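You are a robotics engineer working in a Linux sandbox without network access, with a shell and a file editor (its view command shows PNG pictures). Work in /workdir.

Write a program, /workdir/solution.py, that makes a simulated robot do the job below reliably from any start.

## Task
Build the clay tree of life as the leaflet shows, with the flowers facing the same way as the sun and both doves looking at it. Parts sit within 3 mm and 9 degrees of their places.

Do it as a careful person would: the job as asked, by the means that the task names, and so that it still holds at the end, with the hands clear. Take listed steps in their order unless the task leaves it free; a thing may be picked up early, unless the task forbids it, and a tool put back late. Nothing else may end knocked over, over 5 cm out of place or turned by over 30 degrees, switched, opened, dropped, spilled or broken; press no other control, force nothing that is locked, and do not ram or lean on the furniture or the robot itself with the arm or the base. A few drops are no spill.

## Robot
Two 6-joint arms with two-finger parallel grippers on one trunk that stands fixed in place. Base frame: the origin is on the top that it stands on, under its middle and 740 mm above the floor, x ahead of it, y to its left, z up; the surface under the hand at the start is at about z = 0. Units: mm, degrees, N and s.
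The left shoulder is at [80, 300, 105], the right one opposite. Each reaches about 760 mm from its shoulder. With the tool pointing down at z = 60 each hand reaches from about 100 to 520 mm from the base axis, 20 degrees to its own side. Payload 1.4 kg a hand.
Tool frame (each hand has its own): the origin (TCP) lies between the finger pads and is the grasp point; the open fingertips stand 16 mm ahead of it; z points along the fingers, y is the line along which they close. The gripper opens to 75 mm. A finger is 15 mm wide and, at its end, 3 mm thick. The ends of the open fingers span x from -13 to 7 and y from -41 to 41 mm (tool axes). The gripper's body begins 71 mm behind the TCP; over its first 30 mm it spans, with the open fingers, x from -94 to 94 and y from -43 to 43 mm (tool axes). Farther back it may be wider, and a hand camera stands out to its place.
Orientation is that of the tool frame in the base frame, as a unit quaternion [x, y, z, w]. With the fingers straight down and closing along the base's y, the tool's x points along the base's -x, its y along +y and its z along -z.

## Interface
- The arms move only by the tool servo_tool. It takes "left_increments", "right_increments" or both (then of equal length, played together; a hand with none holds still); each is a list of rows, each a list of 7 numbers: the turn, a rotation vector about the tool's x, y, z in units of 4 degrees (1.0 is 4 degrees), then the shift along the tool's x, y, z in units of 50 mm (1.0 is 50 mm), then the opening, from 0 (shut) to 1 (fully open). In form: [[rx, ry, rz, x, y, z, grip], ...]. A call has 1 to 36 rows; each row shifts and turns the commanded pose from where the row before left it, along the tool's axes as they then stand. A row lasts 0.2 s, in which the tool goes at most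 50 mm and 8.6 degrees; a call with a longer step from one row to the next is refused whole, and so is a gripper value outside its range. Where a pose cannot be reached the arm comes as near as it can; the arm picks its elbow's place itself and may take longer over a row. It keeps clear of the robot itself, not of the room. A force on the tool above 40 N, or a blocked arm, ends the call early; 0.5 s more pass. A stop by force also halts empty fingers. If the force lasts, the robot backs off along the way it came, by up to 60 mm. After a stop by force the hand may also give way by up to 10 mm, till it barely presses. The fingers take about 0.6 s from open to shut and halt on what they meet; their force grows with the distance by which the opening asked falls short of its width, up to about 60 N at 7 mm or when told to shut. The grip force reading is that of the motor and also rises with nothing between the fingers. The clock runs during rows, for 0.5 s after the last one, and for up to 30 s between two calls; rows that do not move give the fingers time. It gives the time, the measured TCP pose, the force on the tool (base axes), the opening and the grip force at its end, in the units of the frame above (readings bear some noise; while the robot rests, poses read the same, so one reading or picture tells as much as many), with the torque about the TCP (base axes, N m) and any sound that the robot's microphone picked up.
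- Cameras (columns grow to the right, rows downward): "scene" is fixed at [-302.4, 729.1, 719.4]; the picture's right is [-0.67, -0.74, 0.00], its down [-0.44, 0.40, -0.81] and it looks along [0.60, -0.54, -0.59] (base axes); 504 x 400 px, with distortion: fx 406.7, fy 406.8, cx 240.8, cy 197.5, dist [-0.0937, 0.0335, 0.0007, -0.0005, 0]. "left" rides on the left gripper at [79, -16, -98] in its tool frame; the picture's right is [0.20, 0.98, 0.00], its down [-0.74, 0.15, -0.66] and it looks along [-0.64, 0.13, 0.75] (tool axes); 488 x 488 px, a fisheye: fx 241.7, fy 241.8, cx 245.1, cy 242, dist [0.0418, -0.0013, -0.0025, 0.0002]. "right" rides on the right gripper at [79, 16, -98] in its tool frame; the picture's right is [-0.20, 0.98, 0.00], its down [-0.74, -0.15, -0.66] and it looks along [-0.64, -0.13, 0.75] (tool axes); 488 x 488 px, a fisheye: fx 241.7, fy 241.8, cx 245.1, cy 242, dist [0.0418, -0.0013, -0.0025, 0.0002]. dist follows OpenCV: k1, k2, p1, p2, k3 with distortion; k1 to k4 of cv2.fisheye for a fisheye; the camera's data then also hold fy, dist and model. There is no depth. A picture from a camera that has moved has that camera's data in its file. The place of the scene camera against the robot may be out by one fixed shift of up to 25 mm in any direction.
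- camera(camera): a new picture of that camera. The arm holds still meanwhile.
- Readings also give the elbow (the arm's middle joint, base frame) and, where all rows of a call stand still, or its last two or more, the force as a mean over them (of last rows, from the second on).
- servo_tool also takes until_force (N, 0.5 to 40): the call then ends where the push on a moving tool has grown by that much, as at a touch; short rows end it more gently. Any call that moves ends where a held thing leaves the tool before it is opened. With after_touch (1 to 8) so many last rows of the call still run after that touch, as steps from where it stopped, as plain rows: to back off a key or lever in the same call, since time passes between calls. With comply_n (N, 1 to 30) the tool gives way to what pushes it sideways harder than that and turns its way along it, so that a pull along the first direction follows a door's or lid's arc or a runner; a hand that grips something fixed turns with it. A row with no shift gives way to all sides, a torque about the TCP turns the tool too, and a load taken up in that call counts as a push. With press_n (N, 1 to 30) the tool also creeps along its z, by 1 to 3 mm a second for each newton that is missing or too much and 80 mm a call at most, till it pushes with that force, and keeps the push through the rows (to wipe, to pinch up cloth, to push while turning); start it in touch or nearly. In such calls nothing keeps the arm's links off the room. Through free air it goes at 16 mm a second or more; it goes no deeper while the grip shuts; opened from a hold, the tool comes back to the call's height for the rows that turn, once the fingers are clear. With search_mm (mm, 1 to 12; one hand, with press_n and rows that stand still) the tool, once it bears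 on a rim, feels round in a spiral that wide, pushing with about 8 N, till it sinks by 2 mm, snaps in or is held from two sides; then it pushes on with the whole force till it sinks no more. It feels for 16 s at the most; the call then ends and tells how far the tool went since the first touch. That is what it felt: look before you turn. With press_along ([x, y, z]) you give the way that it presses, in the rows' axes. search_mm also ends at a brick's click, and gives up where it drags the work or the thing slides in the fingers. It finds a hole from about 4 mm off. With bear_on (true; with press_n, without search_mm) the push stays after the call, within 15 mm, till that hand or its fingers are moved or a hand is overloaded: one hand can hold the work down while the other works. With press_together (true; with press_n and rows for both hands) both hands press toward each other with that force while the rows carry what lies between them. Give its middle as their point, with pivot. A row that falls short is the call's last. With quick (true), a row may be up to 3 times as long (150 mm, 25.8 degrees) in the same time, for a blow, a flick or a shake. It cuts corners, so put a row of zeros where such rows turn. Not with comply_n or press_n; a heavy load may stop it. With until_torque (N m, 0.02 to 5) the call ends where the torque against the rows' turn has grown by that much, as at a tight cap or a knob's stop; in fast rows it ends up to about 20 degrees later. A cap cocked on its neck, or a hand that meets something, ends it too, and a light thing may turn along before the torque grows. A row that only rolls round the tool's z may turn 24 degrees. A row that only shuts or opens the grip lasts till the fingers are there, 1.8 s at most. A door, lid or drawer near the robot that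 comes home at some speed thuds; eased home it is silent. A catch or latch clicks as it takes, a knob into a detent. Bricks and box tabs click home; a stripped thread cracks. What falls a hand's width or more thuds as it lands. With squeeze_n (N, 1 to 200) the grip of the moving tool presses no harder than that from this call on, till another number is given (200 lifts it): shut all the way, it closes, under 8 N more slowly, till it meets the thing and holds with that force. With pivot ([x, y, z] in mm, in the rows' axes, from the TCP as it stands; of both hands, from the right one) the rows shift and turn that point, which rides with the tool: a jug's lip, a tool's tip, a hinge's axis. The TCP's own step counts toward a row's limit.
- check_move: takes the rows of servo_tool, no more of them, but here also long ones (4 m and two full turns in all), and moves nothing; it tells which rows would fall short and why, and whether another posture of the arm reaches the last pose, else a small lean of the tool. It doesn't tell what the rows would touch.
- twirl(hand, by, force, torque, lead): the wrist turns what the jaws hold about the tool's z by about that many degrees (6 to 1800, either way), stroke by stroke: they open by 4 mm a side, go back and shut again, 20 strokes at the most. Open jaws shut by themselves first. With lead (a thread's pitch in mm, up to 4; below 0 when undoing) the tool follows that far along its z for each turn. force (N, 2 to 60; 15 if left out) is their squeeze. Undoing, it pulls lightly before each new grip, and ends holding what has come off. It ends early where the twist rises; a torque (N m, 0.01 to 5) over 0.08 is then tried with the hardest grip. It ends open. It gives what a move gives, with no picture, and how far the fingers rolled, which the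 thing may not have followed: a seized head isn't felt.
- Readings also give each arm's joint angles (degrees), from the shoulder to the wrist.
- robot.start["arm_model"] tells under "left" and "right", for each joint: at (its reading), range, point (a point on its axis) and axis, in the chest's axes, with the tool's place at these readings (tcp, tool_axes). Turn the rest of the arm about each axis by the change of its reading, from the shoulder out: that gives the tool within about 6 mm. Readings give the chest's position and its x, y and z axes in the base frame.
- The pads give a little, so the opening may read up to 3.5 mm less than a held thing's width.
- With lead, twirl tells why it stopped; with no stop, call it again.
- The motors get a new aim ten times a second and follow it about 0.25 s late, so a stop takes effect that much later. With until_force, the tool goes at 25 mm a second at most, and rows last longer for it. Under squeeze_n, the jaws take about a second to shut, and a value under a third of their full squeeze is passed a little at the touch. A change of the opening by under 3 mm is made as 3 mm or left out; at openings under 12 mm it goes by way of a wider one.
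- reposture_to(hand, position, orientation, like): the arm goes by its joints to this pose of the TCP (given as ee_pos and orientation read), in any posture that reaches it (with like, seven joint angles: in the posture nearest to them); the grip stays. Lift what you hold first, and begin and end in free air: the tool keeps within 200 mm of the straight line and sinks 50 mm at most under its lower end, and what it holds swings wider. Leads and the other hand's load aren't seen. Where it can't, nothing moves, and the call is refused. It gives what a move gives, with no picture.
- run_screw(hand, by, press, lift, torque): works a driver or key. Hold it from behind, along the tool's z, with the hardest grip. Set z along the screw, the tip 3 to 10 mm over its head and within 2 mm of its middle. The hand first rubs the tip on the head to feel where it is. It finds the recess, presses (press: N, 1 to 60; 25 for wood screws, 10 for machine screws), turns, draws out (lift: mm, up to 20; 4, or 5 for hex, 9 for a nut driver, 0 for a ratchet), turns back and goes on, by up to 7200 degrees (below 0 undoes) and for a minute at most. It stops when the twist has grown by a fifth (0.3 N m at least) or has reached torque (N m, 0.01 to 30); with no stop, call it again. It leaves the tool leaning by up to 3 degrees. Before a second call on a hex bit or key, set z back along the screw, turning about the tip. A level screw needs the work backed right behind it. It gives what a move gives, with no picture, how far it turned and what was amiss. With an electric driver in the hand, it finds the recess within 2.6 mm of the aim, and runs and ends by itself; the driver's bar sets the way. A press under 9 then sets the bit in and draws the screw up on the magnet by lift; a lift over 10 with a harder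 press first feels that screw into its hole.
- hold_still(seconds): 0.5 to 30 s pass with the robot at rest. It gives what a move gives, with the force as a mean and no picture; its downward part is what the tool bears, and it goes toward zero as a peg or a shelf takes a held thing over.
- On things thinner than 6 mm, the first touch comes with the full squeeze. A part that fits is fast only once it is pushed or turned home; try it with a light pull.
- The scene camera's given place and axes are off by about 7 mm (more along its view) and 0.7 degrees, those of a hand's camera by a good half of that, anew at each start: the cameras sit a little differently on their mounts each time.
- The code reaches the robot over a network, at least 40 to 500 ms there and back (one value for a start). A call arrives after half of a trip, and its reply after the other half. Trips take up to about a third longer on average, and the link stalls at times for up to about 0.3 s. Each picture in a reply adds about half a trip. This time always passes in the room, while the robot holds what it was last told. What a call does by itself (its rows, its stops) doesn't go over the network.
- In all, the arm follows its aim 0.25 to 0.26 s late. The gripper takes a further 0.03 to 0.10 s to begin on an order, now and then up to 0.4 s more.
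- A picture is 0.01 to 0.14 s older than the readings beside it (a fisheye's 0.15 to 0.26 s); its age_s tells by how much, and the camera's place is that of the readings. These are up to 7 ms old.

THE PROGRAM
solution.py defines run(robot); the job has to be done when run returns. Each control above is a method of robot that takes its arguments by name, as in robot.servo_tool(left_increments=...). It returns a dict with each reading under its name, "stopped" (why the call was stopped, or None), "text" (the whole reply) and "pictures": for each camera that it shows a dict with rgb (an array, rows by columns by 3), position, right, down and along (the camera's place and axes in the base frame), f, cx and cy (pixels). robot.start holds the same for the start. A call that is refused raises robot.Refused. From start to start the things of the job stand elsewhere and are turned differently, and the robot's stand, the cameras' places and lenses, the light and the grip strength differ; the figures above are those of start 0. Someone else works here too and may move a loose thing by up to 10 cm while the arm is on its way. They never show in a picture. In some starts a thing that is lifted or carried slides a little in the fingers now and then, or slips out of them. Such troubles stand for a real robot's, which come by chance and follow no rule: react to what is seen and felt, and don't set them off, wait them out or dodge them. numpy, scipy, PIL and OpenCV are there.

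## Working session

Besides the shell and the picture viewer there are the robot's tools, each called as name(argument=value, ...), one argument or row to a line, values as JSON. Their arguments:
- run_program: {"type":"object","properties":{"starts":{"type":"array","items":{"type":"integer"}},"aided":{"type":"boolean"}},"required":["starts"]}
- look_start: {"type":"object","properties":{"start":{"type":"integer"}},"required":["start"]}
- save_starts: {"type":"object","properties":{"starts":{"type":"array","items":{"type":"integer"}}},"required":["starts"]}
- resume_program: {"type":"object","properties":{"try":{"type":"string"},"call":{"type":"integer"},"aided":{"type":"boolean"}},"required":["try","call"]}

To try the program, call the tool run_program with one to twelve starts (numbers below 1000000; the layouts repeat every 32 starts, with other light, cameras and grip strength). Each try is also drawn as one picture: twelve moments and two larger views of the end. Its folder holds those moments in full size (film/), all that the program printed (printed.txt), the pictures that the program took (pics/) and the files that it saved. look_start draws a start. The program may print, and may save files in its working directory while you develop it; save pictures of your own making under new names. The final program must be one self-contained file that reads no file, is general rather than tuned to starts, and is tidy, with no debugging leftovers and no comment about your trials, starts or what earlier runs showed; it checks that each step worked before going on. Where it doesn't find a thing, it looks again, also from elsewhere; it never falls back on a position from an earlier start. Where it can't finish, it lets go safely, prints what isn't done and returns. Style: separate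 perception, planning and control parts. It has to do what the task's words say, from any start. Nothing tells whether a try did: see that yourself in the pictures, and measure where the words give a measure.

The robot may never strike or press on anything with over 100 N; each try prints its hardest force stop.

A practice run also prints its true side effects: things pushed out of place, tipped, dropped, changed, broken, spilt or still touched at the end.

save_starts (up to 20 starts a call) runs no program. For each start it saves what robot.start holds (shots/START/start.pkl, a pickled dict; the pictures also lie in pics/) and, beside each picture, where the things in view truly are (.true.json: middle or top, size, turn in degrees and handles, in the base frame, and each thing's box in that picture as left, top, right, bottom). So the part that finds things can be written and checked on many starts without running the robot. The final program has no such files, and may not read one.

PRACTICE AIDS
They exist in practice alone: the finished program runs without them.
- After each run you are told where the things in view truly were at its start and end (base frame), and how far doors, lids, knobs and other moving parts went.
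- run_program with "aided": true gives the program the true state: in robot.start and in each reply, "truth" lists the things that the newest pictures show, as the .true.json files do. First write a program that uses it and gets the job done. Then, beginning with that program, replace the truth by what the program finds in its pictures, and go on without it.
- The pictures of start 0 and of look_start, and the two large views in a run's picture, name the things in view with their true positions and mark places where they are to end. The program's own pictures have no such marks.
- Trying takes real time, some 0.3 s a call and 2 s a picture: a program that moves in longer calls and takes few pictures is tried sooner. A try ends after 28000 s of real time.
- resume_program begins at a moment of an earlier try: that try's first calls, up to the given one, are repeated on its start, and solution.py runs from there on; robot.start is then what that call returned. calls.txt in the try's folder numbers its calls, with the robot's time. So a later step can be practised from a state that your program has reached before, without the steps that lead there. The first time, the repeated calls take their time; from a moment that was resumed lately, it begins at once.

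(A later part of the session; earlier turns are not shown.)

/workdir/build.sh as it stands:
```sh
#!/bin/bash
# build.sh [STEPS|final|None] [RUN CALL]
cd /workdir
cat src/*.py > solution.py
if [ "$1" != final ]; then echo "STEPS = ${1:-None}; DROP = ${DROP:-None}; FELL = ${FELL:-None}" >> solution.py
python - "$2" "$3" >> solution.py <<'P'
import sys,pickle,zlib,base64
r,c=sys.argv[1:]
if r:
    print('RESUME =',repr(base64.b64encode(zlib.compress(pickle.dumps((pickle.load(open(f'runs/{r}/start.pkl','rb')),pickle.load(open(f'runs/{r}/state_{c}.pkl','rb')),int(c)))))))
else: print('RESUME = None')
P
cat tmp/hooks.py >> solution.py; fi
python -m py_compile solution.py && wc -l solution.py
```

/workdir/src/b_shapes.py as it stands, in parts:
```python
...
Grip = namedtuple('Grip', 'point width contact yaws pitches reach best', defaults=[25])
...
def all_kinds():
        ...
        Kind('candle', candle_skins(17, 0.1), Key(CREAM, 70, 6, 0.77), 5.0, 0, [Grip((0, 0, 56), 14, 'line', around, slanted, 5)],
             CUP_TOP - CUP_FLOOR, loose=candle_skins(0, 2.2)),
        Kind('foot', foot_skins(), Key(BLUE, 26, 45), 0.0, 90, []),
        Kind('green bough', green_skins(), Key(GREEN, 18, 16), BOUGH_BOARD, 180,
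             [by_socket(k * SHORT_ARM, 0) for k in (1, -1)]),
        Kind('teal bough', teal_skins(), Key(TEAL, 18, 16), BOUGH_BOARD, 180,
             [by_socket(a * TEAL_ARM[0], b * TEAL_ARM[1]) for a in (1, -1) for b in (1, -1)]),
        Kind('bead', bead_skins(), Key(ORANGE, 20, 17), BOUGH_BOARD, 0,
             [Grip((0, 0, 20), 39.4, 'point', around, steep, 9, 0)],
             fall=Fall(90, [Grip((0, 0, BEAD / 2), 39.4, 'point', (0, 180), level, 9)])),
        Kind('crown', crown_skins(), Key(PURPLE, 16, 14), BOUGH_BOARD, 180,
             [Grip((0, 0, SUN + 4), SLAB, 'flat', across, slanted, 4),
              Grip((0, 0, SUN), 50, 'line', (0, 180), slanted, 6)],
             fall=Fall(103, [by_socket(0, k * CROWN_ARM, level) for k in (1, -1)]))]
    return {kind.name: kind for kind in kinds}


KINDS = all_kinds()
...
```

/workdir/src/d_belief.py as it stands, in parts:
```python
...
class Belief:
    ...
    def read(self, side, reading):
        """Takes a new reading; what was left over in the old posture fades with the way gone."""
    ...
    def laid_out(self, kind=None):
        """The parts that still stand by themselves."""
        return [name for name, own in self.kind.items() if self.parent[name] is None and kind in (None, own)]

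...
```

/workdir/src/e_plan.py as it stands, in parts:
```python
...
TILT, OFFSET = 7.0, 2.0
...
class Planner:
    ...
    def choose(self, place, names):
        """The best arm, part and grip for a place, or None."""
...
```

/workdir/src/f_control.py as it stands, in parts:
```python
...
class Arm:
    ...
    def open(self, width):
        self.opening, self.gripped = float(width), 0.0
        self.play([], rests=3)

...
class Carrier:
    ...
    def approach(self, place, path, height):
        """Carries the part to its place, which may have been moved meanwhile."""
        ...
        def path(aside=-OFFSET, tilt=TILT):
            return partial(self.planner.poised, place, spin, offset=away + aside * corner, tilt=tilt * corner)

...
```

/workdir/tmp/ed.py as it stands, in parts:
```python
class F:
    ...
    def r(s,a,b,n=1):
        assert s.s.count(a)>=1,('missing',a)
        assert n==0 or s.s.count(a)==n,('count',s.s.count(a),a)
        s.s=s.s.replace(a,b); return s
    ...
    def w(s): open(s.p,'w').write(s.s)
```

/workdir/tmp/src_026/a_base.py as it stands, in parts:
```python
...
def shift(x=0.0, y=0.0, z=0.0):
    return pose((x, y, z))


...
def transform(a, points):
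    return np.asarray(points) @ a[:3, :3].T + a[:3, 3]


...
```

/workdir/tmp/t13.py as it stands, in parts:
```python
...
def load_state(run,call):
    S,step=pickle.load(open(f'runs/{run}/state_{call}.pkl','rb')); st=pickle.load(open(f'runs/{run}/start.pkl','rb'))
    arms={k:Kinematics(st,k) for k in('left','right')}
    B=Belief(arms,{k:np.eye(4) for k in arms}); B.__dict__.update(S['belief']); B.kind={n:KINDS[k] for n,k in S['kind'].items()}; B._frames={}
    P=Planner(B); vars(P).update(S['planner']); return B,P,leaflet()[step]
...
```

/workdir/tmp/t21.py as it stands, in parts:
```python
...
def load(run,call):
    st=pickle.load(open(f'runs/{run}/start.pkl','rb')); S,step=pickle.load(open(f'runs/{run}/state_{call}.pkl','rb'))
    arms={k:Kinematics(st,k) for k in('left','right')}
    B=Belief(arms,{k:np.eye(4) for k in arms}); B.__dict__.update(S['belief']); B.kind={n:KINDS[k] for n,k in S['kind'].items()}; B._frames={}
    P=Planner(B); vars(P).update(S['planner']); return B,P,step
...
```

```bash
cd /workdir; cat > tmp/e6.py <<'E'
import sys; sys.path.insert(0,'/workdir/tmp')
from ed import F
F('f_control.py').r("self.approach(place, centred, 12)","self.approach(place, centred, 28)").w()
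F('e_plan.py').r('''        """The hand with its camera, and with what it holds, in the tool's frame."""''','''        """The hand with its camera, and with what it holds, which may slide down, in the tool's frame."""''').r('''            clouds.append(transform(self.belief.local[held], self.belief.kind[held].cloud))
''','''            at, kind = self.belief.local[held], self.belief.kind[held]
            clouds += [transform(at, kind.cloud), transform(at @ shift(z=-SLIDE), kind.sparse)]
''').r("TILT, OFFSET = 7.0, 2.0","TILT, OFFSET, SLIDE = 7.0, 2.0, 12.0").w()
E
python tmp/e6.py; sed -i "s/Grip((0, 0, 20), 39.4, 'point', around, steep, 9, 0)/Grip((0, 0, 18), 39.4, 'point', around, steep, 5, 0)/" src/b_shapes.py
python - <<'E'
import pickle
run='033_start2'
S=pickle.load(open(f'/workdir/runs/{run}/looks/046.pkl','rb'))[0]
pickle.dump((S,7),open(f'/workdir/runs/{run}/state_140.pkl','wb'))
E
./build.sh "[7]" 033_start2 140
cat > tmp/t34.py <<'E'
exec(open('tmp/t13.py').read().split("if __name__")[0])
import re
for run in sorted(glob.glob('runs/026_*')):
    run=run[5:]; out=[]
    for l in open(f'runs/{run}/log.txt'):
        m=re.match(r'(\d+) FILL bead',l)
        if m:
            B,P,place=load_state(run,int(m[1])); k=KINDS['bead']
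            for g in (Grip((0,0,20),39.4,'point',k.grips[0].yaws,k.grips[0].pitches,9,0),k.grips[0]._replace(point=(0,0,18),reach=5)):
                k.grips=[g]; p=P.choose(place,B.laid_out(k)); h=p.hold
                out.append('%s %4.0f %3.0f %.2f'%(p.side[0],np.degrees(np.arctan2(-h[0,1],h[1,1])),np.degrees(np.arcsin(-h[2,0])),p.score))
    print(run,' | '.join(out),flush=True)
E
timeout 550 python tmp/t34.py
```

```text
2357 solution.py
026_start40 l  -75 -25 -1.00 | l  -90 -25 -1.55 | l  -30  20 -0.77 | l  -45  15 -1.92
026_start41 l  -75 -25 -1.13 | l  -90 -25 -1.63 | l  -30  20 -0.82 | l  -30  15 -2.00
026_start42 l  -75 -25 -1.03 | l  120 -25 -1.59 | l  -30  20 -0.78 | l  -30  15 -1.92
026_start43 l  -75 -25 -1.08 | l  -90 -25 -1.56 | l  -30  20 -0.80 | l  -30  15 -2.00
026_start44 l  120 -30 -1.32 | l  -90 -25 -2.19 | l  -45  20 -0.85 | l  -45  15 -2.10
026_start45 l  -75 -25 -0.98 | l  -90 -25 -1.52 | l  -30  15 -0.75 | l  -45  10 -1.82
026_start46 l  -75 -25 -0.99 | l  -75 -25 -1.53 | l  -30  20 -0.75 | l  -30  15 -1.81
026_start47 l  -75 -25 -0.99 | l  -90 -25 -1.52 | l  -30  20 -0.77 | l  -45  10 -1.90
026_start48 l  -75 -25 -0.91 | l  -90 -25 -1.47 | l  -30  15 -0.69 | l  -45  10 -1.64
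026_start49 l  -75 -25 -1.05 | l  -90 -25 -1.57 | l  -30  20 -0.79 | l  -30  15 -1.95
026_start50 l  -75 -25 -1.16 | l  -90 -25 -1.65 | l  -30  20 -0.85 | l  -45  15 -2.15
026_start51 l  -75 -20 -2.26 | l  105 -15 -4.70 | l  -30  20 -0.82 | l  -30  15 -2.08
```

resume_program(
  try="033_start2",
  call=140,
)

```text
start 2: the program ran to its end; ended at 559 s after 78 calls; force stops 0; side effects: none; picture: runs/034_start2/film.png
truly, at the start (base frame, mm): green bough middle [365.0, 369.0, 32.0], turned -91.0 degrees; teal bough middle [224.0, 301.0, 26.0], turned -91.0 degrees; sun crown middle [171.0, 444.0, 48.0], turned -91.0 degrees; orange bead middle [247.0, 485.0, 25.0], turned -91.0 degrees; orange bead middle [246.0, 413.0, 25.0], turned -91.0 degrees; candle middle [374.0, -179.0, 44.0], turned -91.0 degrees; candle middle [372.0, -323.0, 44.0], turned -91.0 degrees; pink flower middle [310.0, -322.0, 34.0], turned -91.0 degrees; pink flower middle [188.0, -176.0, 34.0], turned -91.0 degrees; red clay apple middle [312.0, -178.0, 31.0], turned -91.0 degrees; red clay apple middle [186.0, -319.0, 31.0], turned -91.0 degrees; yellow flower middle [249.0, -249.0, 34.0], turned -91.0 degrees; yellow flower middle [250.0, -177.0, 34.0], turned -91.0 degrees; blue flower middle [187.0, -247.0, 34.0], turned -91.0 degrees; blue flower middle [311.0, -250.0, 34.0], turned -91.0 degrees; white dove middle [373.0, -251.0, 32.0], turned -91.0 degrees
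truly, at the end (base frame, mm): green bough middle [220.0, 90.0, 57.0], turned -90.0 degrees; teal bough middle [226.0, 302.0, 26.0], turned -88.0 degrees; sun crown middle [171.0, 444.0, 48.0], turned -91.0 degrees; orange bead middle [270.0, 479.0, 25.0], turned -80.0 degrees; orange bead middle [220.0, 89.0, 76.0], turned -156.0 degrees; candle middle [374.0, -179.0, 44.0], turned -91.0 degrees; candle middle [372.0, -323.0, 44.0], turned -91.0 degrees; pink flower middle [310.0, -322.0, 34.0], turned -91.0 degrees; pink flower middle [188.0, -176.0, 34.0], turned -91.0 degrees; red clay apple middle [312.0, -178.0, 31.0], turned -91.0 degrees; red clay apple middle [186.0, -319.0, 31.0], turned -91.0 degrees; yellow flower middle [249.0, -249.0, 34.0], turned -91.0 degrees; yellow flower middle [250.0, -177.0, 34.0], turned -91.0 degrees; blue flower middle [187.0, -247.0, 34.0], turned -91.0 degrees; blue flower middle [311.0, -250.0, 34.0], turned -91.0 degrees; white dove middle [373.0, -251.0, 32.0], turned -91.0 degrees
calls 218 looks 25 real 135 cpu 38
```

```bash
cd /workdir; cut -c1-200 runs/034_start2/log.txt | head -70
```

```text
140 look 1 l le:95/98  
140 look 2 r ri:66/75  
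140 FILL bead [ 0.   0.  60.2] time 0
140 PLAN bead 1 left [ 0  0 18] yaw 120 pitch -25 spin -45 score -1.51
140 pick
141    l 27 242.4,483.0,72.3 lag -0.4,-0.1,-0.0 F 0,-0,0 w 53.8 
142 look 3 l be1:93/100  
143    l 1 243.2,483.5,52.3 lag -0.9,-0.6,0.2 F 1,-0,0 w 53.8 
144 look 4 l be1:76/100  
145    l 1 242.5,482.3,33.0 lag -0.4,0.6,-0.5 F 0,-1,2 w 53.8 
146    l 1 241.8,482.2,32.0 lag 0.3,0.8,0.3 F -1,-0,-0 w 53.8 
147 look 5 l be1:80/98  
148    l 0 241.7,482.9,32.0 lag -0.2,0.2,0.2 F -0,-1,-0 w 37.4 
149 look 6 l le:87/86 cr1:88/95 tebo1:80/95 be1:88/98 be2:94/96  
150    l 1 242.1,484.1,61.3 lag -0.6,-0.7,2.6 F -0,-1,-1 w 37.4 
151 look 7 l be1:81/100 inhand -10.2,-0.1,20.2 
151 thread
151 approach
152 REPLY stopped in row 6 (left hand): the held thing left the tool; the commanded pose is now the measured one ["left joints allow a turn about the tool's z of: [190.0, -60.0]", 'stopped in row 6 (l
153 forget bead 1
154    l 1 284.3,468.5,113.4 lag -0.2,0.6,1.8 F 0,0,-0 w 0.0 
154 NOTE search
155    l 7 269.9,482.8,114.8 lag -0.7,-0.3,-1.6 F 1,1,-1 w 0.0 
156 look 8 l cr1:88/93 tebo1:89/94 be2:88/98  
156 found bead 1 [264.7 476.4   9.5] 0 lean 1 0.86 0.97
157    l 7 236.2,519.5,122.1 lag 0.4,-0.2,-0.2 F 0,-0,-1 w 0.0 
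158 look 9 l cr1:87/93 be1:98/100 tebo1:88/93  
158 survey
158 crown 1 [165.6 441.6   9.3] -2 2
158 teal bough 1 [218.3 298.7   9.3] 1 2
158 foot 1 [210.2  86.8  -0.3] 0 20
158 pink flower 1 [ 294.7 -325.9   22. ] -2 3
158 yellow flower 1 [ 237.  -179.9   22.2] -1 4
158 yellow flower 2 [ 235.1 -252.2   21.9] -2 2
158 blue flower 1 [ 296.8 -254.    22. ] -2 3
158 apple 1 [ 298.8 -182.4   21.9] -2 4
158 dove 1 [ 232.9 -323.7   22. ] -2 2
158 dove 2 [ 358.4 -255.9   22.1] -2 3
158 candle 1 [ 356.1 -327.4    4.7] 0 3
158 candle 2 [ 360.5 -184.4    4.9] 0 4
158 pink flower 2 [ 175.3 -177.9   22.4] -4 4
158 blue flower 2 [ 173.3 -250.1   21.9] -2 1
158 apple 2 [ 170.8 -321.8   22.1] -2 1
158 green bough 1 [210.1  86.8  34.2] 0 18 on
158 bead 2 [312.1 338.7   9.1] 0 1
158 bead 1 [264.4 476.5   9. ] 0 1
158 PLAN bead 2 left [ 0  0 18] yaw 105 pitch -25 spin -30 score -1.44
158 pick
159    l 13 309.7,339.6,72.3 lag 2.6,-0.2,0.1 F 0,1,0 w 54.1 
160 look 10 l fo1:77/80 be2:96/100  
161    l 1 312.0,339.4,52.3 lag -0.1,-0.5,0.4 F -1,-0,-0 w 54.1 
162 look 11 l be2:83/98 fo1:65/82  
163    l 1 312.5,337.7,33.7 lag -0.7,1.1,-1.1 F 0,0,1 w 54.1 
164    l 1 311.4,338.8,32.1 lag 0.4,0.2,0.4 F -1,-1,0 w 54.1 
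165 look 12 l be2:79/100 fo1:58/70  
166    l 0 312.2,338.7,31.4 lag -0.2,-0.2,1.0 F -1,-1,0 w 38.5 
167 look 13 l le:89/87 tebo1:84/92 be2:76/99 cr1:93/99 fo1:44/67 grbo1:65/84  
168    l 1 312.0,338.5,63.1 lag 0.1,0.5,0.3 F 0,1,-1 w 38.5 
169 look 14 l be2:72/99 fo1:76/74 inhand -10.6,-0.3,19.6 
169 thread
169 approach
171    l 36 208.1,85.8,219.9 lag 1.2,0.2,0.6 F 1,0,0 w 38.5 tip -1.1,0.2,27.9 lean -0.4,-0.4 yaw -30.4 
172 look 15 l be2:61/99 fo1:85/80 tip -1.1,1.1,27.4 lean -0.5,-0.6 yaw -30.3 inhand -10.6,-0.3,19.6 sd 0.8 
172 line_up
173    l lag 0.5,-0.6,-0.1 F 0,-1,-1 w 38.5 tip -0.7,0.5,5.4 lean 0.4,-0.3 yaw -29.8 
174 look 16 l be2:67/99 fo1:83/80 tip -1.5,0.5,5.1 lean 0.5,-0.6 yaw -29.9 inhand -10.7,-0.2,19.5 sd 0.8 
175    l lag 0.0,-0.1,0.7 F 1,-2,1 w 38.5 tip -0.0,0.0,4.4 lean 0.2,0.1 yaw -29.7 
176 look 17 l be2:64/99 fo1:85/79 tip -0.2,-0.1,4.1 lean 0.3,-0.3 yaw -29.6 inhand -10.8,-0.1,19.4 sd 0.7 
176 lower
177    l lag -0.7,-0.3,-0.4 F 1,0,-1 w 38.5 tip 0.8,0.2,2.5 lean -0.2,0.0 yaw -29.9 
```

```bash
cd /workdir; grep -B9 -A6 "^564 NOTE jolt" runs/022_start27/log.txt | cut -c1-170; echo;  grep -B7 -A5 "^295 NOTE jolt" runs/029_start0/log.txt | cut -c1-170; echo; grep -B5 -A3 "^445 NOTE jolt" runs/025_start28/log.txt | cut -c1-170; echo;  grep -B5 -A3 "^35 NOTE jolt" runs/026_start49/log.txt | cut -c1-170; grep -B3 "heard\|left the tool" runs/026_start50/log.txt runs/026_start41/log.txt | cut -c1-200
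```

```text
555 look 139 l be2:89/98 fo1:82/77  T[be2 -5.3,1.9,-0.1 tilt 0/0.2 yaw -1.0] T[fo1 -1.2,1.8,-8.9 tilt 0/0.2 yaw -16.3]
556    l 1 248.6,502.4,57.2 lag -0.6,-1.7,-0.4 F -0,-1,0 w 54.5 
557    l 1 248.8,500.4,56.2 lag -0.9,0.2,0.6 F -0,1,-1 w 54.5 
558 look 140 l be2:92/98 fo1:83/80  T[be2 -5.3,1.9,-0.1 tilt 0/0.3 yaw -1.0] T[fo1 -1.2,1.8,-8.9 tilt 0/0.2 yaw -16.3]
559    l 1 247.7,500.1,37.4 lag 0.5,0.5,-0.4 F -0,-0,2 w 54.5 
560 look 141 l be2:89/98  T[be2 -5.3,1.9,-0.0 tilt 0/0.4 yaw -1.0] T[fo1 -1.2,1.7,-8.9 tilt 0/0.2 yaw -16.3]
561    l 0 248.4,500.0,36.9 lag -0.2,0.6,0.2 F -0,-1,4 w 36.9 
562 look 142 l le:93/92 cr1:83/96 be2:92/97 grbo1:81/91  
563    l 1 247.6,499.6,66.5 lag 0.4,0.7,2.4 F 0,1,-2 w 35.5 
564 NOTE jolt [  1 -14] 0.18 bead 2 -0.2,-0.1,-15.3,-1.1,-1.8,-0.3
564 look 143 l be2:90/97 fo1:83/83 inhand 10.9,-0.1,42.1 T[be2 -3.7,0.5,-1.1 tilt 0/2.8 yaw -6.7] T[fo1 -1.1,1.8,-8.9 tilt 0/0.2 yaw -16.3]
564 thread
564 approach
566    l 64 219.6,91.9,227.2 lag 0.2,-1.8,-1.8 F 0,-2,1 w 35.5 tip 0.2,1.9,13.9 lean 0.1,-0.1 yaw 0.0 
567 look 144 l be2:90/97 fo1:85/83 tip 1.5,1.0,13.1 lean 0.1,-0.2 yaw 0.5 inhand 9.9,0.1,43.4 sd 1.2 T[be2 -1.9,2.5,-0.0 tilt 3/0.2 yaw -6.8] T[fo1 -1.1,1.7,-8.9 tilt 0/0
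567 line_up

289    l 0 241.2,503.7,36.7 lag -0.6,-0.5,-0.3 F 0,-0,0 w 38.6 
290 look 86 l le:92/94 cr1:89/96 be2:88/97 fo1:54/65 grbo1:62/79  
291    l 1 241.9,505.1,66.9 lag -0.2,-1.1,1.5 F 0,-0,-1 w 38.6 
292 look 87 l be2:89/95 fo1:70/71 inhand 3.2,0.1,28.5 
292 thread
292 approach
294    l 63 212.5,94.4,210.6 lag 3.3,0.7,-0.5 F -0,-1,4 w 38.4 tip -2.9,-0.2,12.4 lean -0.0,-0.3 yaw -0.6 
295 NOTE jolt [  1 -17] 0.66 bead 2 -0.7,0.5,-11.7,-0.1,0.4,-0.2
295 look 88 l be2:96/98 fo1:75/76 tip -3.5,0.6,0.5 lean 0.3,-0.3 yaw -0.8 inhand 7.1,-0.0,39.5 sd 1.7 
295 line_up
296    l lag -0.8,1.7,1.0 F -0,1,-2 w 38.4 tip 0.9,-1.9,3.9 lean -0.2,0.3 yaw -0.0 
297    l lag -0.1,1.0,0.3 F -0,0,-1 w 38.4 tip 0.1,-1.1,4.7 lean -0.1,0.2 yaw -0.0 
298    l lag 0.2,-0.9,-0.7 F -0,1,-2 w 38.4 tip -0.2,1.1,5.7 lean -0.1,-0.3 yaw 0.2 

441    l 1 274.6,355.6,72.3 lag -1.3,0.1,1.4 F -1,1,-2 w 18.2 
442 look 20 l tebo1:79/92 fo1:85/76 inhand 9.2,-60.5,31.7 
442 thread
442 approach
444    l 49 227.0,147.7,216.9 lag 0.8,-2.3,-1.2 F 0,-1,0 w 17.9 tip -1.6,2.3,14.3 lean 0.7,-0.4 yaw -0.1 
445 NOTE jolt [  4 -13] 0.45 teal bough 1 0.5,-0.8,-9.6,-2.7,-2.6,-1.1
445 look 21 l tebo1:87/94 fo1:74/78 tip -1.4,0.7,5.4 lean -2.5,2.9 yaw -1.1 inhand 12.3,-60.9,40.9 sd 1.0 
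445 line_up
446    l lag -1.2,1.0,-0.6 F -0,1,-2 w 17.9 tip 1.9,-1.3,5.2 lean -0.7,0.6 yaw -0.0 

31    l 1 436.2,389.9,70.3 lag -2.1,-1.3,3.4 F 0,1,-2 w 18.4 
32 look 15 l grbo1:80/94 fo1:81/86 inhand 10.1,-62.1,31.7 
32 thread
32 approach
34    l 37 281.3,94.3,220.0 lag 0.4,0.3,-4.8 F 1,0,-1 w 18.0 tip -0.6,0.0,17.5 lean 0.5,-0.0 yaw -0.4 
35 NOTE jolt [ 3 -7] 0.32 green bough 1 0.1,-4.4,-7.8,-1.2,0.0,3.8
35 look 16 l grbo1:80/92 fo1:77/88 tip -0.4,-5.0,9.3 lean 0.1,1.0 yaw 3.7 inhand 9.2,-61.8,41.0 sd 0.8 
35 line_up
36    l lag -0.9,-0.2,-0.6 F -0,0,-2 w 18.0 tip 1.1,-0.6,5.4 lean -0.2,0.1 yaw 0.7 
runs/026_start50/log.txt-382 look 94 l tebo1:84/95 fo1:81/75 inhand 9.2,-60.6,32.5 
runs/026_start50/log.txt-382 thread
runs/026_start50/log.txt-382 approach
runs/026_start50/log.txt:383 REPLY stopped in row 5 (left hand): the held thing left the tool; the commanded pose is now the measured one ["left joints allow a turn about the tool's z of: [60.0, -190.
--
runs/026_start41/log.txt-633 look 153 l cr1:70/88 inhand 35.5,0.1,41.7 
runs/026_start41/log.txt-633 thread
runs/026_start41/log.txt-633 approach
runs/026_start41/log.txt:634 REPLY stopped in row 16 (left hand): the held thing left the tool; the commanded pose is now the measured one ["left joints allow a turn about the tool's z of: [50.0, -50.
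```

```bash
cd /workdir; sed -i "s/Grip((0, 0, 18), 39.4, 'point', around, steep, 5, 0)/Grip((0, 0, 20), 39.4, 'point', around, steep, 9, 0)/" src/b_shapes.py
cat > tmp/e7.py <<'E'
import sys; sys.path.insert(0,'/workdir/tmp')
from ed import F
F('e_plan.py').r('''        """The hand with its camera, and with what it holds, which may slide down, in the tool's frame."""''','''        """The hand with its camera, and with what it holds, in the tool's frame. The heavy parts may slide far."""''').r('''transform(at @ shift(z=-SLIDE), kind.sparse)]''','''transform(at @ shift(z=0 if kind.stem else -SLIDE), kind.sparse)]''').w()
E
python tmp/e7.py; ./build.sh None
```

```text
2357 solution.py
```

run_program(
  starts=[52,53,54,55,56,57,58,59,60,61,62,63],
)

```text
start 52: the program ran to its end; ended at 1552 s after 784 calls; force stops 0; side effects: none; picture: runs/035_start52/film.png
truly, at the start (base frame, mm): green bough middle [370.0, 385.0, 32.0], turned -90.0 degrees; teal bough middle [230.0, 315.0, 26.0], turned -90.0 degrees; sun crown middle [175.0, 457.0, 48.0], turned -90.0 degrees; orange bead middle [250.0, 500.0, 25.0], turned -90.0 degrees; orange bead middle [250.0, 428.0, 25.0], turned -90.0 degrees; candle middle [389.0, -185.0, 44.0], turned -85.0 degrees; candle middle [401.0, -328.0, 44.0], turned -85.0 degrees; pink flower middle [339.0, -333.0, 34.0], turned -85.0 degrees; pink flower middle [203.0, -200.0, 34.0], turned -85.0 degrees; red clay apple middle [327.0, -190.0, 31.0], turned -85.0 degrees; red clay apple middle [215.0, -344.0, 31.0], turned -85.0 degrees; yellow flower middle [271.0, -267.0, 34.0], turned -85.0 degrees; yellow flower middle [265.0, -195.0, 34.0], turned -85.0 degrees; blue flower middle [209.0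, -272.0, 34.0], turned -85.0 degrees; blue flower middle [333.0, -262.0, 34.0], turned -85.0 degrees; white dove middle [395.0, -256.0, 32.0], turned -85.0 degrees
truly, at the end (base frame, mm): green bough middle [220.0, 90.0, 57.0], turned -90.0 degrees; teal bough middle [220.0, 90.0, 109.0], turned -90.0 degrees; sun crown middle [220.0, 90.0, 189.0], turned -90.0 degrees; orange bead middle [220.0, 89.0, 134.0], turned -91.0 degrees; orange bead middle [220.0, 89.0, 76.0], turned 163.0 degrees; candle middle [220.0, 213.0, 106.0], turned -84.0 degrees; candle middle [220.0, -33.0, 106.0], turned -85.0 degrees; pink flower middle [220.0, 10.0, 79.0], turned -90.0 degrees; pink flower middle [220.0, 170.0, 79.0], turned -90.0 degrees; red clay apple middle [158.0, 90.0, 76.0], turned 0.0 degrees; red clay apple middle [282.0, 90.0, 76.0], turned -90.0 degrees; yellow flower middle [189.0, 38.0, 137.0], turned -90.0 degrees; yellow flower middle [189.0, 142.0, 137.0], turned -90.0 degrees; blue flower middle [251.0, 38.0, 137.0], turned -90.0 degrees; blue flower middle [251.0, 142.0, 137.0], turned -90.0 degrees; white dove middle [220.0, 144.0, 193.0], turned -90.0 degrees
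calls 784 looks 183 real 2184 cpu 320

start 53: the program ran to its end; ended at 1560 s after 742 calls; force stops 0; side effects: none; picture: runs/035_start53/film.png
truly, at the start (base frame, mm): green bough middle [370.0, 385.0, 32.0], turned -90.0 degrees; teal bough middle [230.0, 315.0, 26.0], turned -90.0 degrees; sun crown middle [175.0, 457.0, 48.0], turned -90.0 degrees; orange bead middle [250.0, 500.0, 25.0], turned -90.0 degrees; orange bead middle [250.0, 428.0, 25.0], turned -90.0 degrees; candle middle [389.0, -165.0, 44.0], turned -90.0 degrees; candle middle [389.0, -309.0, 44.0], turned -90.0 degrees; pink flower middle [327.0, -309.0, 34.0], turned -90.0 degrees; pink flower middle [203.0, -165.0, 34.0], turned -90.0 degrees; red clay apple middle [327.0, -165.0, 31.0], turned -90.0 degrees; red clay apple middle [203.0, -309.0, 31.0], turned -90.0 degrees; yellow flower middle [265.0, -237.0, 34.0], turned -90.0 degrees; yellow flower middle [265.0, -165.0, 34.0], turned -90.0 degrees; blue flower middle [203.0, -237.0, 34.0], turned -90.0 degrees; blue flower middle [327.0, -237.0, 34.0], turned -90.0 degrees; white dove middle [389.0, -237.0, 32.0], turned -90.0 degrees
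truly, at the end (base frame, mm): green bough middle [220.0, 90.0, 57.0], turned -90.0 degrees; teal bough middle [220.0, 90.0, 109.0], turned -89.0 degrees; sun crown middle [220.0, 90.0, 189.0], turned -90.0 degrees; orange bead middle [220.0, 90.0, 134.0], turned -92.0 degrees; orange bead middle [220.0, 90.0, 76.0], turned 163.0 degrees; candle middle [220.0, -33.0, 106.0], turned -92.0 degrees; candle middle [220.0, 213.0, 106.0], turned -90.0 degrees; pink flower middle [220.0, 10.0, 79.0], turned -90.0 degrees; pink flower middle [220.0, 170.0, 79.0], turned -90.0 degrees; red clay apple middle [282.0, 90.0, 76.0], turned -90.0 degrees; red clay apple middle [158.0, 91.0, 76.0], turned 0.0 degrees; yellow flower middle [189.0, 142.0, 137.0], turned -89.0 degrees; yellow flower middle [190.0, 38.0, 137.0], turned -89.0 degrees; blue flower middle [251.0, 143.0, 137.0], turned -89.0 degrees; blue flower middle [252.0, 39.0, 137.0], turned -90.0 degrees; white dove middle [220.0, 144.0, 193.0], turned -90.0 degrees
calls 742 looks 178 real 2112 cpu 307

start 54: the program ran to its end; ended at 1651 s after 789 calls; force stops 0; side effects: none; picture: runs/035_start54/film.png
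truly, at the start (base frame, mm): green bough middle [370.0, 385.0, 32.0], turned -90.0 degrees; teal bough middle [230.0, 315.0, 26.0], turned -90.0 degrees; sun crown middle [175.0, 457.0, 48.0], turned -90.0 degrees; orange bead middle [250.0, 500.0, 25.0], turned -90.0 degrees; orange bead middle [250.0, 428.0, 25.0], turned -90.0 degrees; candle middle [387.0, -175.0, 44.0], turned -92.0 degrees; candle middle [382.0, -319.0, 44.0], turned -92.0 degrees; pink flower middle [320.0, -317.0, 34.0], turned -92.0 degrees; pink flower middle [201.0, -169.0, 34.0], turned -92.0 degrees; red clay apple middle [325.0, -173.0, 31.0], turned -92.0 degrees; red clay apple middle [196.0, -313.0, 31.0], turned -92.0 degrees; yellow flower middle [261.0, -243.0, 34.0], turned -92.0 degrees; yellow flower middle [263.0, -171.0, 34.0], turned -92.0 degrees; blue flower middle [199.0, -241.0, 34.0], turned -92.0 degrees; blue flower middle [323.0, -245.0, 34.0], turned -92.0 degrees; white dove middle [385.0, -247.0, 32.0], turned -92.0 degrees
truly, at the end (base frame, mm): green bough middle [220.0, 90.0, 57.0], turned -90.0 degrees; teal bough middle [220.0, 90.0, 109.0], turned -90.0 degrees; sun crown middle [220.0, 90.0, 189.0], turned -90.0 degrees; orange bead middle [220.0, 91.0, 134.0], turned -121.0 degrees; orange bead middle [221.0, 90.0, 76.0], turned 161.0 degrees; candle middle [220.0, -33.0, 106.0], turned -91.0 degrees; candle middle [220.0, 213.0, 106.0], turned -81.0 degrees; pink flower middle [220.0, 10.0, 79.0], turned -90.0 degrees; pink flower middle [220.0, 170.0, 79.0], turned -90.0 degrees; red clay apple middle [158.0, 90.0, 76.0], turned 0.0 degrees; yellow flower middle [189.0, 142.0, 137.0], turned -90.0 degrees; yellow flower middle [189.0, 38.0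, 137.0], turned -90.0 degrees; blue flower middle [251.0, 142.0, 137.0], turned -90.0 degrees; blue flower middle [251.0, 38.0, 137.0], turned -89.0 degrees; white dove middle [220.0, 144.0, 193.0], turned -90.0 degrees; white dove middle [221.0, 37.0, 193.0], turned 90.0 degrees
calls 789 looks 181 real 2225 cpu 316

start 55: the program ran to its end; ended at 1539 s after 735 calls; force stops 0; side effects: none; picture: runs/035_start55/film.png
truly, at the start (base frame, mm): green bough middle [355.0, 390.0, 32.0], turned -87.0 degrees; teal bough middle [219.0, 313.0, 26.0], turned -87.0 degrees; sun crown middle [157.0, 452.0, 48.0], turned -87.0 degrees; orange bead middle [229.0, 499.0, 25.0], turned -87.0 degrees; orange bead middle [233.0, 427.0, 25.0], turned -87.0 degrees; candle middle [404.0, -193.0, 44.0], turned -92.0 degrees; candle middle [400.0, -337.0, 44.0], turned -92.0 degrees; pink flower middle [338.0, -335.0, 34.0], turned -92.0 degrees; pink flower middle [218.0, -188.0, 34.0], turned -92.0 degrees; red clay apple middle [342.0, -191.0, 31.0], turned -92.0 degrees; red clay apple middle [214.0, -332.0, 31.0], turned -92.0 degrees; yellow flower middle [278.0, -261.0, 34.0], turned -92.0 degrees; yellow flower middle [280.0, -189.0, 34.0], turned -92.0 degrees; blue flower middle [216.0, -260.0, 34.0], turned -92.0 degrees; blue flower middle [340.0, -263.0, 34.0], turned -92.0 degrees; white dove middle [402.0, -265.0, 32.0], turned -92.0 degrees
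truly, at the end (base frame, mm): green bough middle [220.0, 90.0, 57.0], turned -90.0 degrees; teal bough middle [220.0, 90.0, 109.0], turned -90.0 degrees; sun crown middle [220.0, 90.0, 189.0], turned -90.0 degrees; orange bead middle [220.0, 89.0, 134.0], turned -88.0 degrees; orange bead middle [220.0, 90.0, 76.0], turned 165.0 degrees; candle middle [220.0, 213.0, 106.0], turned -94.0 degrees; candle middle [220.0, -33.0, 106.0], turned -92.0 degrees; pink flower middle [220.0, 10.0, 79.0], turned -90.0 degrees; pink flower middle [221.0, 170.0, 79.0], turned -90.0 degrees; red clay apple middle [158.0, 90.0, 76.0], turned 0.0 degrees; red clay apple middle [282.0, 90.0, 76.0], turned -90.0 degrees; yellow flower middle [189.0, 38.0, 137.0], turned -90.0 degrees; yellow flower middle [189.0, 142.0, 137.0], turned -90.0 degrees; blue flower middle [251.0, 143.0, 137.0], turned -90.0 degrees; blue flower middle [251.0, 38.0, 137.0], turned -89.0 degrees; white dove middle [220.0, 145.0, 193.0], turned -90.0 degrees
calls 735 looks 178 real 2127 cpu 314

start 56: the program ran to its end; ended at 1583 s after 737 calls; force stops 0; side effects: none; picture: runs/035_start56/film.png
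truly, at the start (base frame, mm): green bough middle [370.0, 385.0, 32.0], turned -90.0 degrees; teal bough middle [230.0, 315.0, 26.0], turned -90.0 degrees; sun crown middle [175.0, 457.0, 48.0], turned -90.0 degrees; orange bead middle [250.0, 500.0, 25.0], turned -90.0 degrees; orange bead middle [250.0, 428.0, 25.0], turned -90.0 degrees; candle middle [397.0, -192.0, 44.0], turned -92.0 degrees; candle middle [391.0, -336.0, 44.0], turned -92.0 degrees; pink flower middle [329.0, -333.0, 34.0], turned -92.0 degrees; pink flower middle [211.0, -184.0, 34.0], turned -92.0 degrees; red clay apple middle [335.0, -189.0, 31.0], turned -92.0 degrees; red clay apple middle [205.0, -328.0, 31.0], turned -92.0 degrees; yellow flower middle [270.0, -259.0, 34.0], turned -92.0 degrees; yellow flower middle [273.0, -187.0, 34.0], turned -92.0 degrees; blue flower middle [208.0, -256.0, 34.0], turned -92.0 degrees; blue flower middle [332.0, -261.0, 34.0], turned -92.0 degrees; white dove middle [394.0, -264.0, 32.0], turned -92.0 degrees
truly, at the end (base frame, mm): green bough middle [220.0, 90.0, 57.0], turned -90.0 degrees; teal bough middle [220.0, 90.0, 109.0], turned -90.0 degrees; sun crown middle [220.0, 90.0, 189.0], turned -89.0 degrees; orange bead middle [220.0, 89.0, 134.0], turned -92.0 degrees; orange bead middle [220.0, 90.0, 76.0], turned 163.0 degrees; candle middle [220.0, -32.0, 106.0], turned -93.0 degrees; candle middle [220.0, 213.0, 106.0], turned -81.0 degrees; pink flower middle [220.0, 11.0, 79.0], turned -90.0 degrees; pink flower middle [220.0, 171.0, 79.0], turned -90.0 degrees; red clay apple middle [158.0, 90.0, 76.0], turned -1.0 degrees; yellow flower middle [189.0, 38.0, 137.0], turned -90.0 degrees; yellow flower middle [189.0, 142.0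, 137.0], turned -90.0 degrees; blue flower middle [251.0, 142.0, 137.0], turned -90.0 degrees; blue flower middle [251.0, 38.0, 137.0], turned -90.0 degrees; white dove middle [220.0, 144.0, 193.0], turned -89.0 degrees; white dove middle [221.0, 37.0, 193.0], turned 91.0 degrees
calls 737 looks 179 real 2160 cpu 321

start 57: the program ran to its end; ended at 1742 s after 741 calls; force stops 0; side effects: none; picture: runs/035_start57/film.png
truly, at the start (base frame, mm): green bough middle [370.0, 385.0, 32.0], turned -90.0 degrees; teal bough middle [230.0, 315.0, 26.0], turned -90.0 degrees; sun crown middle [175.0, 457.0, 48.0], turned -90.0 degrees; orange bead middle [250.0, 500.0, 25.0], turned -90.0 degrees; orange bead middle [250.0, 428.0, 25.0], turned -90.0 degrees; candle middle [391.0, -158.0, 44.0], turned -89.0 degrees; candle middle [394.0, -302.0, 44.0], turned -89.0 degrees; pink flower middle [332.0, -303.0, 34.0], turned -89.0 degrees; pink flower middle [205.0, -162.0, 34.0], turned -89.0 degrees; red clay apple middle [329.0, -159.0, 31.0], turned -89.0 degrees; red clay apple middle [208.0, -306.0, 31.0], turned -89.0 degrees; yellow flower middle [268.0, -233.0, 34.0], turned -89.0 degrees; yellow flower middle [267.0, -161.0, 34.0], turned -89.0 degrees; blue flower middle [206.0, -234.0, 34.0], turned -89.0 degrees; blue flower middle [330.0, -231.0, 34.0], turned -89.0 degrees; white dove middle [392.0, -230.0, 32.0], turned -89.0 degrees
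truly, at the end (base frame, mm): green bough middle [220.0, 90.0, 57.0], turned -90.0 degrees; teal bough middle [220.0, 90.0, 109.0], turned -90.0 degrees; sun crown middle [220.0, 90.0, 189.0], turned -90.0 degrees; orange bead middle [221.0, 90.0, 134.0], turned -95.0 degrees; orange bead middle [220.0, 90.0, 76.0], turned 159.0 degrees; candle middle [220.0, -33.0, 106.0], turned -87.0 degrees; candle middle [220.0, 213.0, 106.0], turned -92.0 degrees; pink flower middle [220.0, 10.0, 79.0], turned -90.0 degrees; pink flower middle [220.0, 170.0, 79.0], turned -90.0 degrees; red clay apple middle [158.0, 90.0, 76.0], turned 0.0 degrees; yellow flower middle [189.0, 142.0, 137.0], turned -90.0 degrees; yellow flower middle [189.0, 38.0, 137.0], turned -90.0 degrees; blue flower middle [251.0, 142.0, 137.0], turned -90.0 degrees; blue flower middle [251.0, 38.0, 137.0], turned -89.0 degrees; white dove middle [221.0, 144.0, 193.0], turned -90.0 degrees; white dove middle [220.0, 36.0, 193.0], turned 90.0 degrees
calls 741 looks 179 real 2297 cpu 324

start 58: the program ran to its end; ended at 1647 s after 767 calls; force stops 0; side effects: none; picture: runs/035_start58/film.png
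truly, at the start (base frame, mm): green bough middle [370.0, 385.0, 32.0], turned -90.0 degrees; teal bough middle [230.0, 315.0, 26.0], turned -90.0 degrees; sun crown middle [175.0, 457.0, 48.0], turned -90.0 degrees; orange bead middle [250.0, 500.0, 25.0], turned -90.0 degrees; orange bead middle [250.0, 428.0, 25.0], turned -90.0 degrees; candle middle [398.0, -189.0, 44.0], turned -98.0 degrees; candle middle [377.0, -332.0, 44.0], turned -98.0 degrees; pink flower middle [316.0, -323.0, 34.0], turned -98.0 degrees; pink flower middle [213.0, -163.0, 34.0], turned -98.0 degrees; red clay apple middle [336.0, -180.0, 31.0], turned -98.0 degrees; red clay apple middle [193.0, -305.0, 31.0], turned -98.0 degrees; yellow flower middle [265.0, -243.0, 34.0], turned -98.0 degrees; yellow flower middle [275.0, -171.0, 34.0], turned -98.0 degrees; blue flower middle [203.0, -234.0, 34.0], turned -98.0 degrees; blue flower middle [326.0, -252.0, 34.0], turned -98.0 degrees; white dove middle [387.0, -260.0, 32.0], turned -98.0 degrees
truly, at the end (base frame, mm): green bough middle [220.0, 90.0, 57.0], turned -90.0 degrees; teal bough middle [220.0, 90.0, 109.0], turned -90.0 degrees; sun crown middle [220.0, 90.0, 189.0], turned -90.0 degrees; orange bead middle [220.0, 90.0, 134.0], turned -93.0 degrees; orange bead middle [221.0, 90.0, 76.0], turned 160.0 degrees; candle middle [221.0, -32.0, 106.0], turned -99.0 degrees; candle middle [220.0, 213.0, 106.0], turned -83.0 degrees; pink flower middle [220.0, 10.0, 79.0], turned -90.0 degrees; pink flower middle [220.0, 171.0, 79.0], turned -90.0 degrees; red clay apple middle [282.0, 90.0, 76.0], turned -90.0 degrees; red clay apple middle [159.0, 90.0, 76.0], turned 1.0 degrees; yellow flower middle [190.0, 143.0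, 137.0], turned -90.0 degrees; yellow flower middle [189.0, 39.0, 137.0], turned -90.0 degrees; blue flower middle [252.0, 142.0, 137.0], turned -90.0 degrees; blue flower middle [251.0, 38.0, 137.0], turned -90.0 degrees; white dove middle [220.0, 144.0, 193.0], turned -90.0 degrees
calls 767 looks 180 real 2211 cpu 319

start 59: the program ran to its end; ended at 1644 s after 791 calls; force stops 0; side effects: none; picture: runs/035_start59/film.png
truly, at the start (base frame, mm): green bough middle [364.0, 382.0, 32.0], turned -91.0 degrees; teal bough middle [222.0, 315.0, 26.0], turned -91.0 degrees; sun crown middle [171.0, 458.0, 48.0], turned -91.0 degrees; orange bead middle [247.0, 500.0, 25.0], turned -91.0 degrees; orange bead middle [245.0, 428.0, 25.0], turned -91.0 degrees; candle middle [390.0, -177.0, 44.0], turned -95.0 degrees; candle middle [377.0, -320.0, 44.0], turned -95.0 degrees; pink flower middle [315.0, -314.0, 34.0], turned -95.0 degrees; pink flower middle [205.0, -159.0, 34.0], turned -95.0 degrees; red clay apple middle [328.0, -171.0, 31.0], turned -95.0 degrees; red clay apple middle [191.0, -303.0, 31.0], turned -95.0 degrees; yellow flower middle [260.0, -237.0, 34.0], turned -95.0 degrees; yellow flower middle [266.0, -165.0, 34.0], turned -95.0 degrees; blue flower middle [198.0, -231.0, 34.0], turned -95.0 degrees; blue flower middle [321.0, -242.0, 34.0], turned -95.0 degrees; white dove middle [383.0, -248.0, 32.0], turned -95.0 degrees
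truly, at the end (base frame, mm): green bough middle [220.0, 90.0, 57.0], turned -90.0 degrees; teal bough middle [220.0, 91.0, 109.0], turned -90.0 degrees; sun crown middle [220.0, 91.0, 189.0], turned -90.0 degrees; orange bead middle [220.0, 91.0, 134.0], turned -93.0 degrees; orange bead middle [219.0, 90.0, 76.0], turned 178.0 degrees; candle middle [220.0, -32.0, 106.0], turned -95.0 degrees; candle middle [220.0, 213.0, 106.0], turned -82.0 degrees; pink flower middle [219.0, 11.0, 79.0], turned -90.0 degrees; pink flower middle [220.0, 170.0, 79.0], turned -90.0 degrees; red clay apple middle [282.0, 91.0, 76.0], turned -90.0 degrees; red clay apple middle [158.0, 90.0, 76.0], turned 90.0 degrees; yellow flower middle [189.0, 143.0, 137.0], turned -90.0 degrees; yellow flower middle [189.0, 39.0, 137.0], turned -90.0 degrees; blue flower middle [251.0, 143.0, 137.0], turned -89.0 degrees; blue flower middle [251.0, 39.0, 137.0], turned -89.0 degrees; white dove middle [220.0, 144.0, 193.0], turned -90.0 degrees
calls 791 looks 183 real 2174 cpu 315

start 60: the program ran to its end; ended at 2047 s after 836 calls; force stops 0; side effects: none; picture: runs/035_start60/film.png
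truly, at the start (base frame, mm): green bough middle [349.0, 376.0, 32.0], turned -89.0 degrees; teal bough middle [211.0, 304.0, 26.0], turned -89.0 degrees; sun crown middle [153.0, 445.0, 48.0], turned -89.0 degrees; orange bead middle [227.0, 489.0, 25.0], turned -89.0 degrees; orange bead middle [228.0, 417.0, 25.0], turned -89.0 degrees; candle middle [406.0, -190.0, 44.0], turned -93.0 degrees; candle middle [398.0, -334.0, 44.0], turned -93.0 degrees; pink flower middle [336.0, -330.0, 34.0], turned -93.0 degrees; pink flower middle [221.0, -179.0, 34.0], turned -93.0 degrees; red clay apple middle [344.0, -186.0, 31.0], turned -93.0 degrees; red clay apple middle [212.0, -323.0, 31.0], turned -93.0 degrees; yellow flower middle [278.0, -254.0, 34.0], turned -93.0 degrees; yellow flower middle [282.0, -183.0, 34.0], turned -93.0 degrees; blue flower middle [216.0, -251.0, 34.0], turned -93.0 degrees; blue flower middle [340.0, -258.0, 34.0], turned -93.0 degrees; white dove middle [402.0, -262.0, 32.0], turned -93.0 degrees
truly, at the end (base frame, mm): green bough middle [184.0, 63.0, 57.0], turned -77.0 degrees; teal bough middle [183.0, 63.0, 109.0], turned -78.0 degrees; sun crown middle [184.0, 63.0, 189.0], turned 103.0 degrees; orange bead middle [184.0, 63.0, 76.0], turned -11.0 degrees; orange bead middle [184.0, 62.0, 134.0], turned -109.0 degrees; candle middle [211.0, -57.0, 106.0], turned -82.0 degrees; candle middle [157.0, 183.0, 106.0], turned -82.0 degrees; pink flower middle [201.0, -15.0, 79.0], turned -77.0 degrees; pink flower middle [166.0, 141.0, 79.0], turned -78.0 degrees; red clay apple middle [244.0, 76.0, 76.0], turned -78.0 degrees; red clay apple middle [123.0, 49.0, 76.0], turned 13.0 degrees; yellow flower middle [142.0,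 107.0, 137.0], turned -78.0 degrees; yellow flower middle [164.0, 5.0, 137.0], turned -78.0 degrees; blue flower middle [203.0, 120.0, 137.0], turned -78.0 degrees; blue flower middle [225.0, 18.0, 137.0], turned -78.0 degrees; white dove middle [172.0, 115.0, 193.0], turned -78.0 degrees
calls 836 looks 192 real 2385 cpu 332

start 61: the program ran to its end; ended at 1540 s after 767 calls; force stops 0; side effects: none; picture: runs/035_start61/film.png
truly, at the start (base frame, mm): green bough middle [348.0, 379.0, 32.0], turned -91.0 degrees; teal bough middle [207.0, 311.0, 26.0], turned -91.0 degrees; sun crown middle [154.0, 453.0, 48.0], turned -91.0 degrees; orange bead middle [229.0, 495.0, 25.0], turned -91.0 degrees; orange bead middle [228.0, 423.0, 25.0], turned -91.0 degrees; candle middle [402.0, -188.0, 44.0], turned -98.0 degrees; candle middle [383.0, -330.0, 44.0], turned -98.0 degrees; pink flower middle [322.0, -322.0, 34.0], turned -98.0 degrees; pink flower middle [218.0, -163.0, 34.0], turned -98.0 degrees; red clay apple middle [341.0, -179.0, 31.0], turned -98.0 degrees; red clay apple middle [199.0, -306.0, 31.0], turned -98.0 degrees; yellow flower middle [270.0, -242.0, 34.0], turned -98.0 degrees; yellow flower middle [279.0, -171.0, 34.0], turned -98.0 degrees; blue flower middle [208.0, -234.0, 34.0], turned -98.0 degrees; blue flower middle [331.0, -251.0, 34.0], turned -98.0 degrees; white dove middle [393.0, -259.0, 32.0], turned -98.0 degrees
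truly, at the end (base frame, mm): green bough middle [220.0, 90.0, 57.0], turned -90.0 degrees; teal bough middle [220.0, 90.0, 109.0], turned -90.0 degrees; sun crown middle [220.0, 90.0, 189.0], turned -90.0 degrees; orange bead middle [221.0, 90.0, 134.0], turned -97.0 degrees; orange bead middle [220.0, 90.0, 76.0], turned 163.0 degrees; candle middle [220.0, -33.0, 106.0], turned -97.0 degrees; candle middle [220.0, 213.0, 106.0], turned -82.0 degrees; pink flower middle [220.0, 10.0, 79.0], turned -90.0 degrees; pink flower middle [220.0, 170.0, 79.0], turned -90.0 degrees; red clay apple middle [282.0, 90.0, 76.0], turned -90.0 degrees; red clay apple middle [158.0, 90.0, 76.0], turned 1.0 degrees; yellow flower middle [189.0, 142.0, 137.0], turned -90.0 degrees; yellow flower middle [189.0, 38.0, 137.0], turned -90.0 degrees; blue flower middle [251.0, 143.0, 137.0], turned -90.0 degrees; blue flower middle [251.0, 38.0, 137.0], turned -89.0 degrees; white dove middle [220.0, 144.0, 193.0], turned -90.0 degrees
calls 767 looks 185 real 2144 cpu 325

start 62: the program ran to its end; ended at 1946 s after 976 calls; force stops 0; side effects: none; picture: runs/035_start62/film.png
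truly, at the start (base frame, mm): green bough middle [367.0, 384.0, 32.0], turned -91.0 degrees; teal bough middle [226.0, 316.0, 26.0], turned -91.0 degrees; sun crown middle [173.0, 458.0, 48.0], turned -91.0 degrees; orange bead middle [248.0, 500.0, 25.0], turned -91.0 degrees; orange bead middle [247.0, 428.0, 25.0], turned -91.0 degrees; candle middle [391.0, -191.0, 44.0], turned -94.0 degrees; candle middle [380.0, -334.0, 44.0], turned -94.0 degrees; pink flower middle [318.0, -330.0, 34.0], turned -94.0 degrees; pink flower middle [205.0, -177.0, 34.0], turned -94.0 degrees; red clay apple middle [329.0, -186.0, 31.0], turned -94.0 degrees; red clay apple middle [194.0, -320.0, 31.0], turned -94.0 degrees; yellow flower middle [262.0, -253.0, 34.0], turned -94.0 degrees; yellow flower middle [267.0, -181.0, 34.0], turned -94.0 degrees; blue flower middle [200.0, -248.0, 34.0], turned -94.0 degrees; blue flower middle [323.0, -258.0, 34.0], turned -94.0 degrees; white dove middle [385.0, -263.0, 32.0], turned -94.0 degrees
truly, at the end (base frame, mm): green bough middle [220.0, 90.0, 57.0], turned -90.0 degrees; teal bough middle [220.0, 90.0, 109.0], turned -90.0 degrees; sun crown middle [220.0, 90.0, 189.0], turned -90.0 degrees; orange bead middle [220.0, 90.0, 134.0], turned -92.0 degrees; orange bead middle [220.0, 90.0, 76.0], turned 163.0 degrees; candle middle [220.0, -32.0, 106.0], turned -95.0 degrees; candle middle [221.0, 213.0, 106.0], turned -77.0 degrees; pink flower middle [220.0, 11.0, 79.0], turned -90.0 degrees; pink flower middle [220.0, 170.0, 79.0], turned -90.0 degrees; red clay apple middle [282.0, 90.0, 76.0], turned -90.0 degrees; red clay apple middle [158.0, 91.0, 76.0], turned 0.0 degrees; yellow flower middle [189.0, 142.0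, 137.0], turned -90.0 degrees; yellow flower middle [189.0, 38.0, 137.0], turned -90.0 degrees; blue flower middle [251.0, 142.0, 137.0], turned -90.0 degrees; blue flower middle [252.0, 39.0, 137.0], turned -90.0 degrees; white dove middle [220.0, 144.0, 193.0], turned -90.0 degrees
TROUBLE in pick the green bough was not where it had been
calls 976 looks 210 real 2424 cpu 345

start 63: the program ran to its end; ended at 1670 s after 727 calls; force stops 0; side effects: none; picture: runs/035_start63/film.png
truly, at the start (base frame, mm): green bough middle [359.0, 378.0, 32.0], turned -89.0 degrees; teal bough middle [219.0, 306.0, 26.0], turned -89.0 degrees; sun crown middle [163.0, 448.0, 48.0], turned -89.0 degrees; orange bead middle [238.0, 491.0, 25.0], turned -89.0 degrees; orange bead middle [238.0, 419.0, 25.0], turned -89.0 degrees; candle middle [386.0, -151.0, 44.0], turned -86.0 degrees; candle middle [398.0, -295.0, 44.0], turned -86.0 degrees; pink flower middle [336.0, -299.0, 34.0], turned -86.0 degrees; pink flower middle [201.0, -165.0, 34.0], turned -86.0 degrees; red clay apple middle [325.0, -156.0, 31.0], turned -86.0 degrees; red clay apple middle [212.0, -309.0, 31.0], turned -86.0 degrees; yellow flower middle [268.0, -232.0, 34.0], turned -86.0 degrees; yellow flower middle [263.0, -161.0, 34.0], turned -86.0 degrees; blue flower middle [207.0, -237.0, 34.0], turned -86.0 degrees; blue flower middle [330.0, -228.0, 34.0], turned -86.0 degrees; white dove middle [392.0, -223.0, 32.0], turned -86.0 degrees
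truly, at the end (base frame, mm): green bough middle [220.0, 90.0, 57.0], turned -90.0 degrees; teal bough middle [220.0, 90.0, 109.0], turned -90.0 degrees; sun crown middle [220.0, 90.0, 189.0], turned -90.0 degrees; orange bead middle [220.0, 90.0, 134.0], turned -90.0 degrees; orange bead middle [220.0, 90.0, 76.0], turned 164.0 degrees; candle middle [220.0, -33.0, 106.0], turned -85.0 degrees; candle middle [220.0, 213.0, 106.0], turned -85.0 degrees; pink flower middle [220.0, 10.0, 79.0], turned -90.0 degrees; pink flower middle [220.0, 170.0, 79.0], turned -90.0 degrees; red clay apple middle [158.0, 90.0, 76.0], turned 0.0 degrees; yellow flower middle [189.0, 38.0, 137.0], turned -90.0 degrees; yellow flower middle [189.0, 142.0, 137.0], turned -90.0 degrees; blue flower middle [251.0, 142.0, 137.0], turned -90.0 degrees; blue flower middle [251.0, 38.0, 137.0], turned -90.0 degrees; white dove middle [220.0, 144.0, 193.0], turned -90.0 degrees; white dove middle [220.0, 36.0, 193.0], turned 90.0 degrees
calls 727 looks 177 real 2210 cpu 310
```

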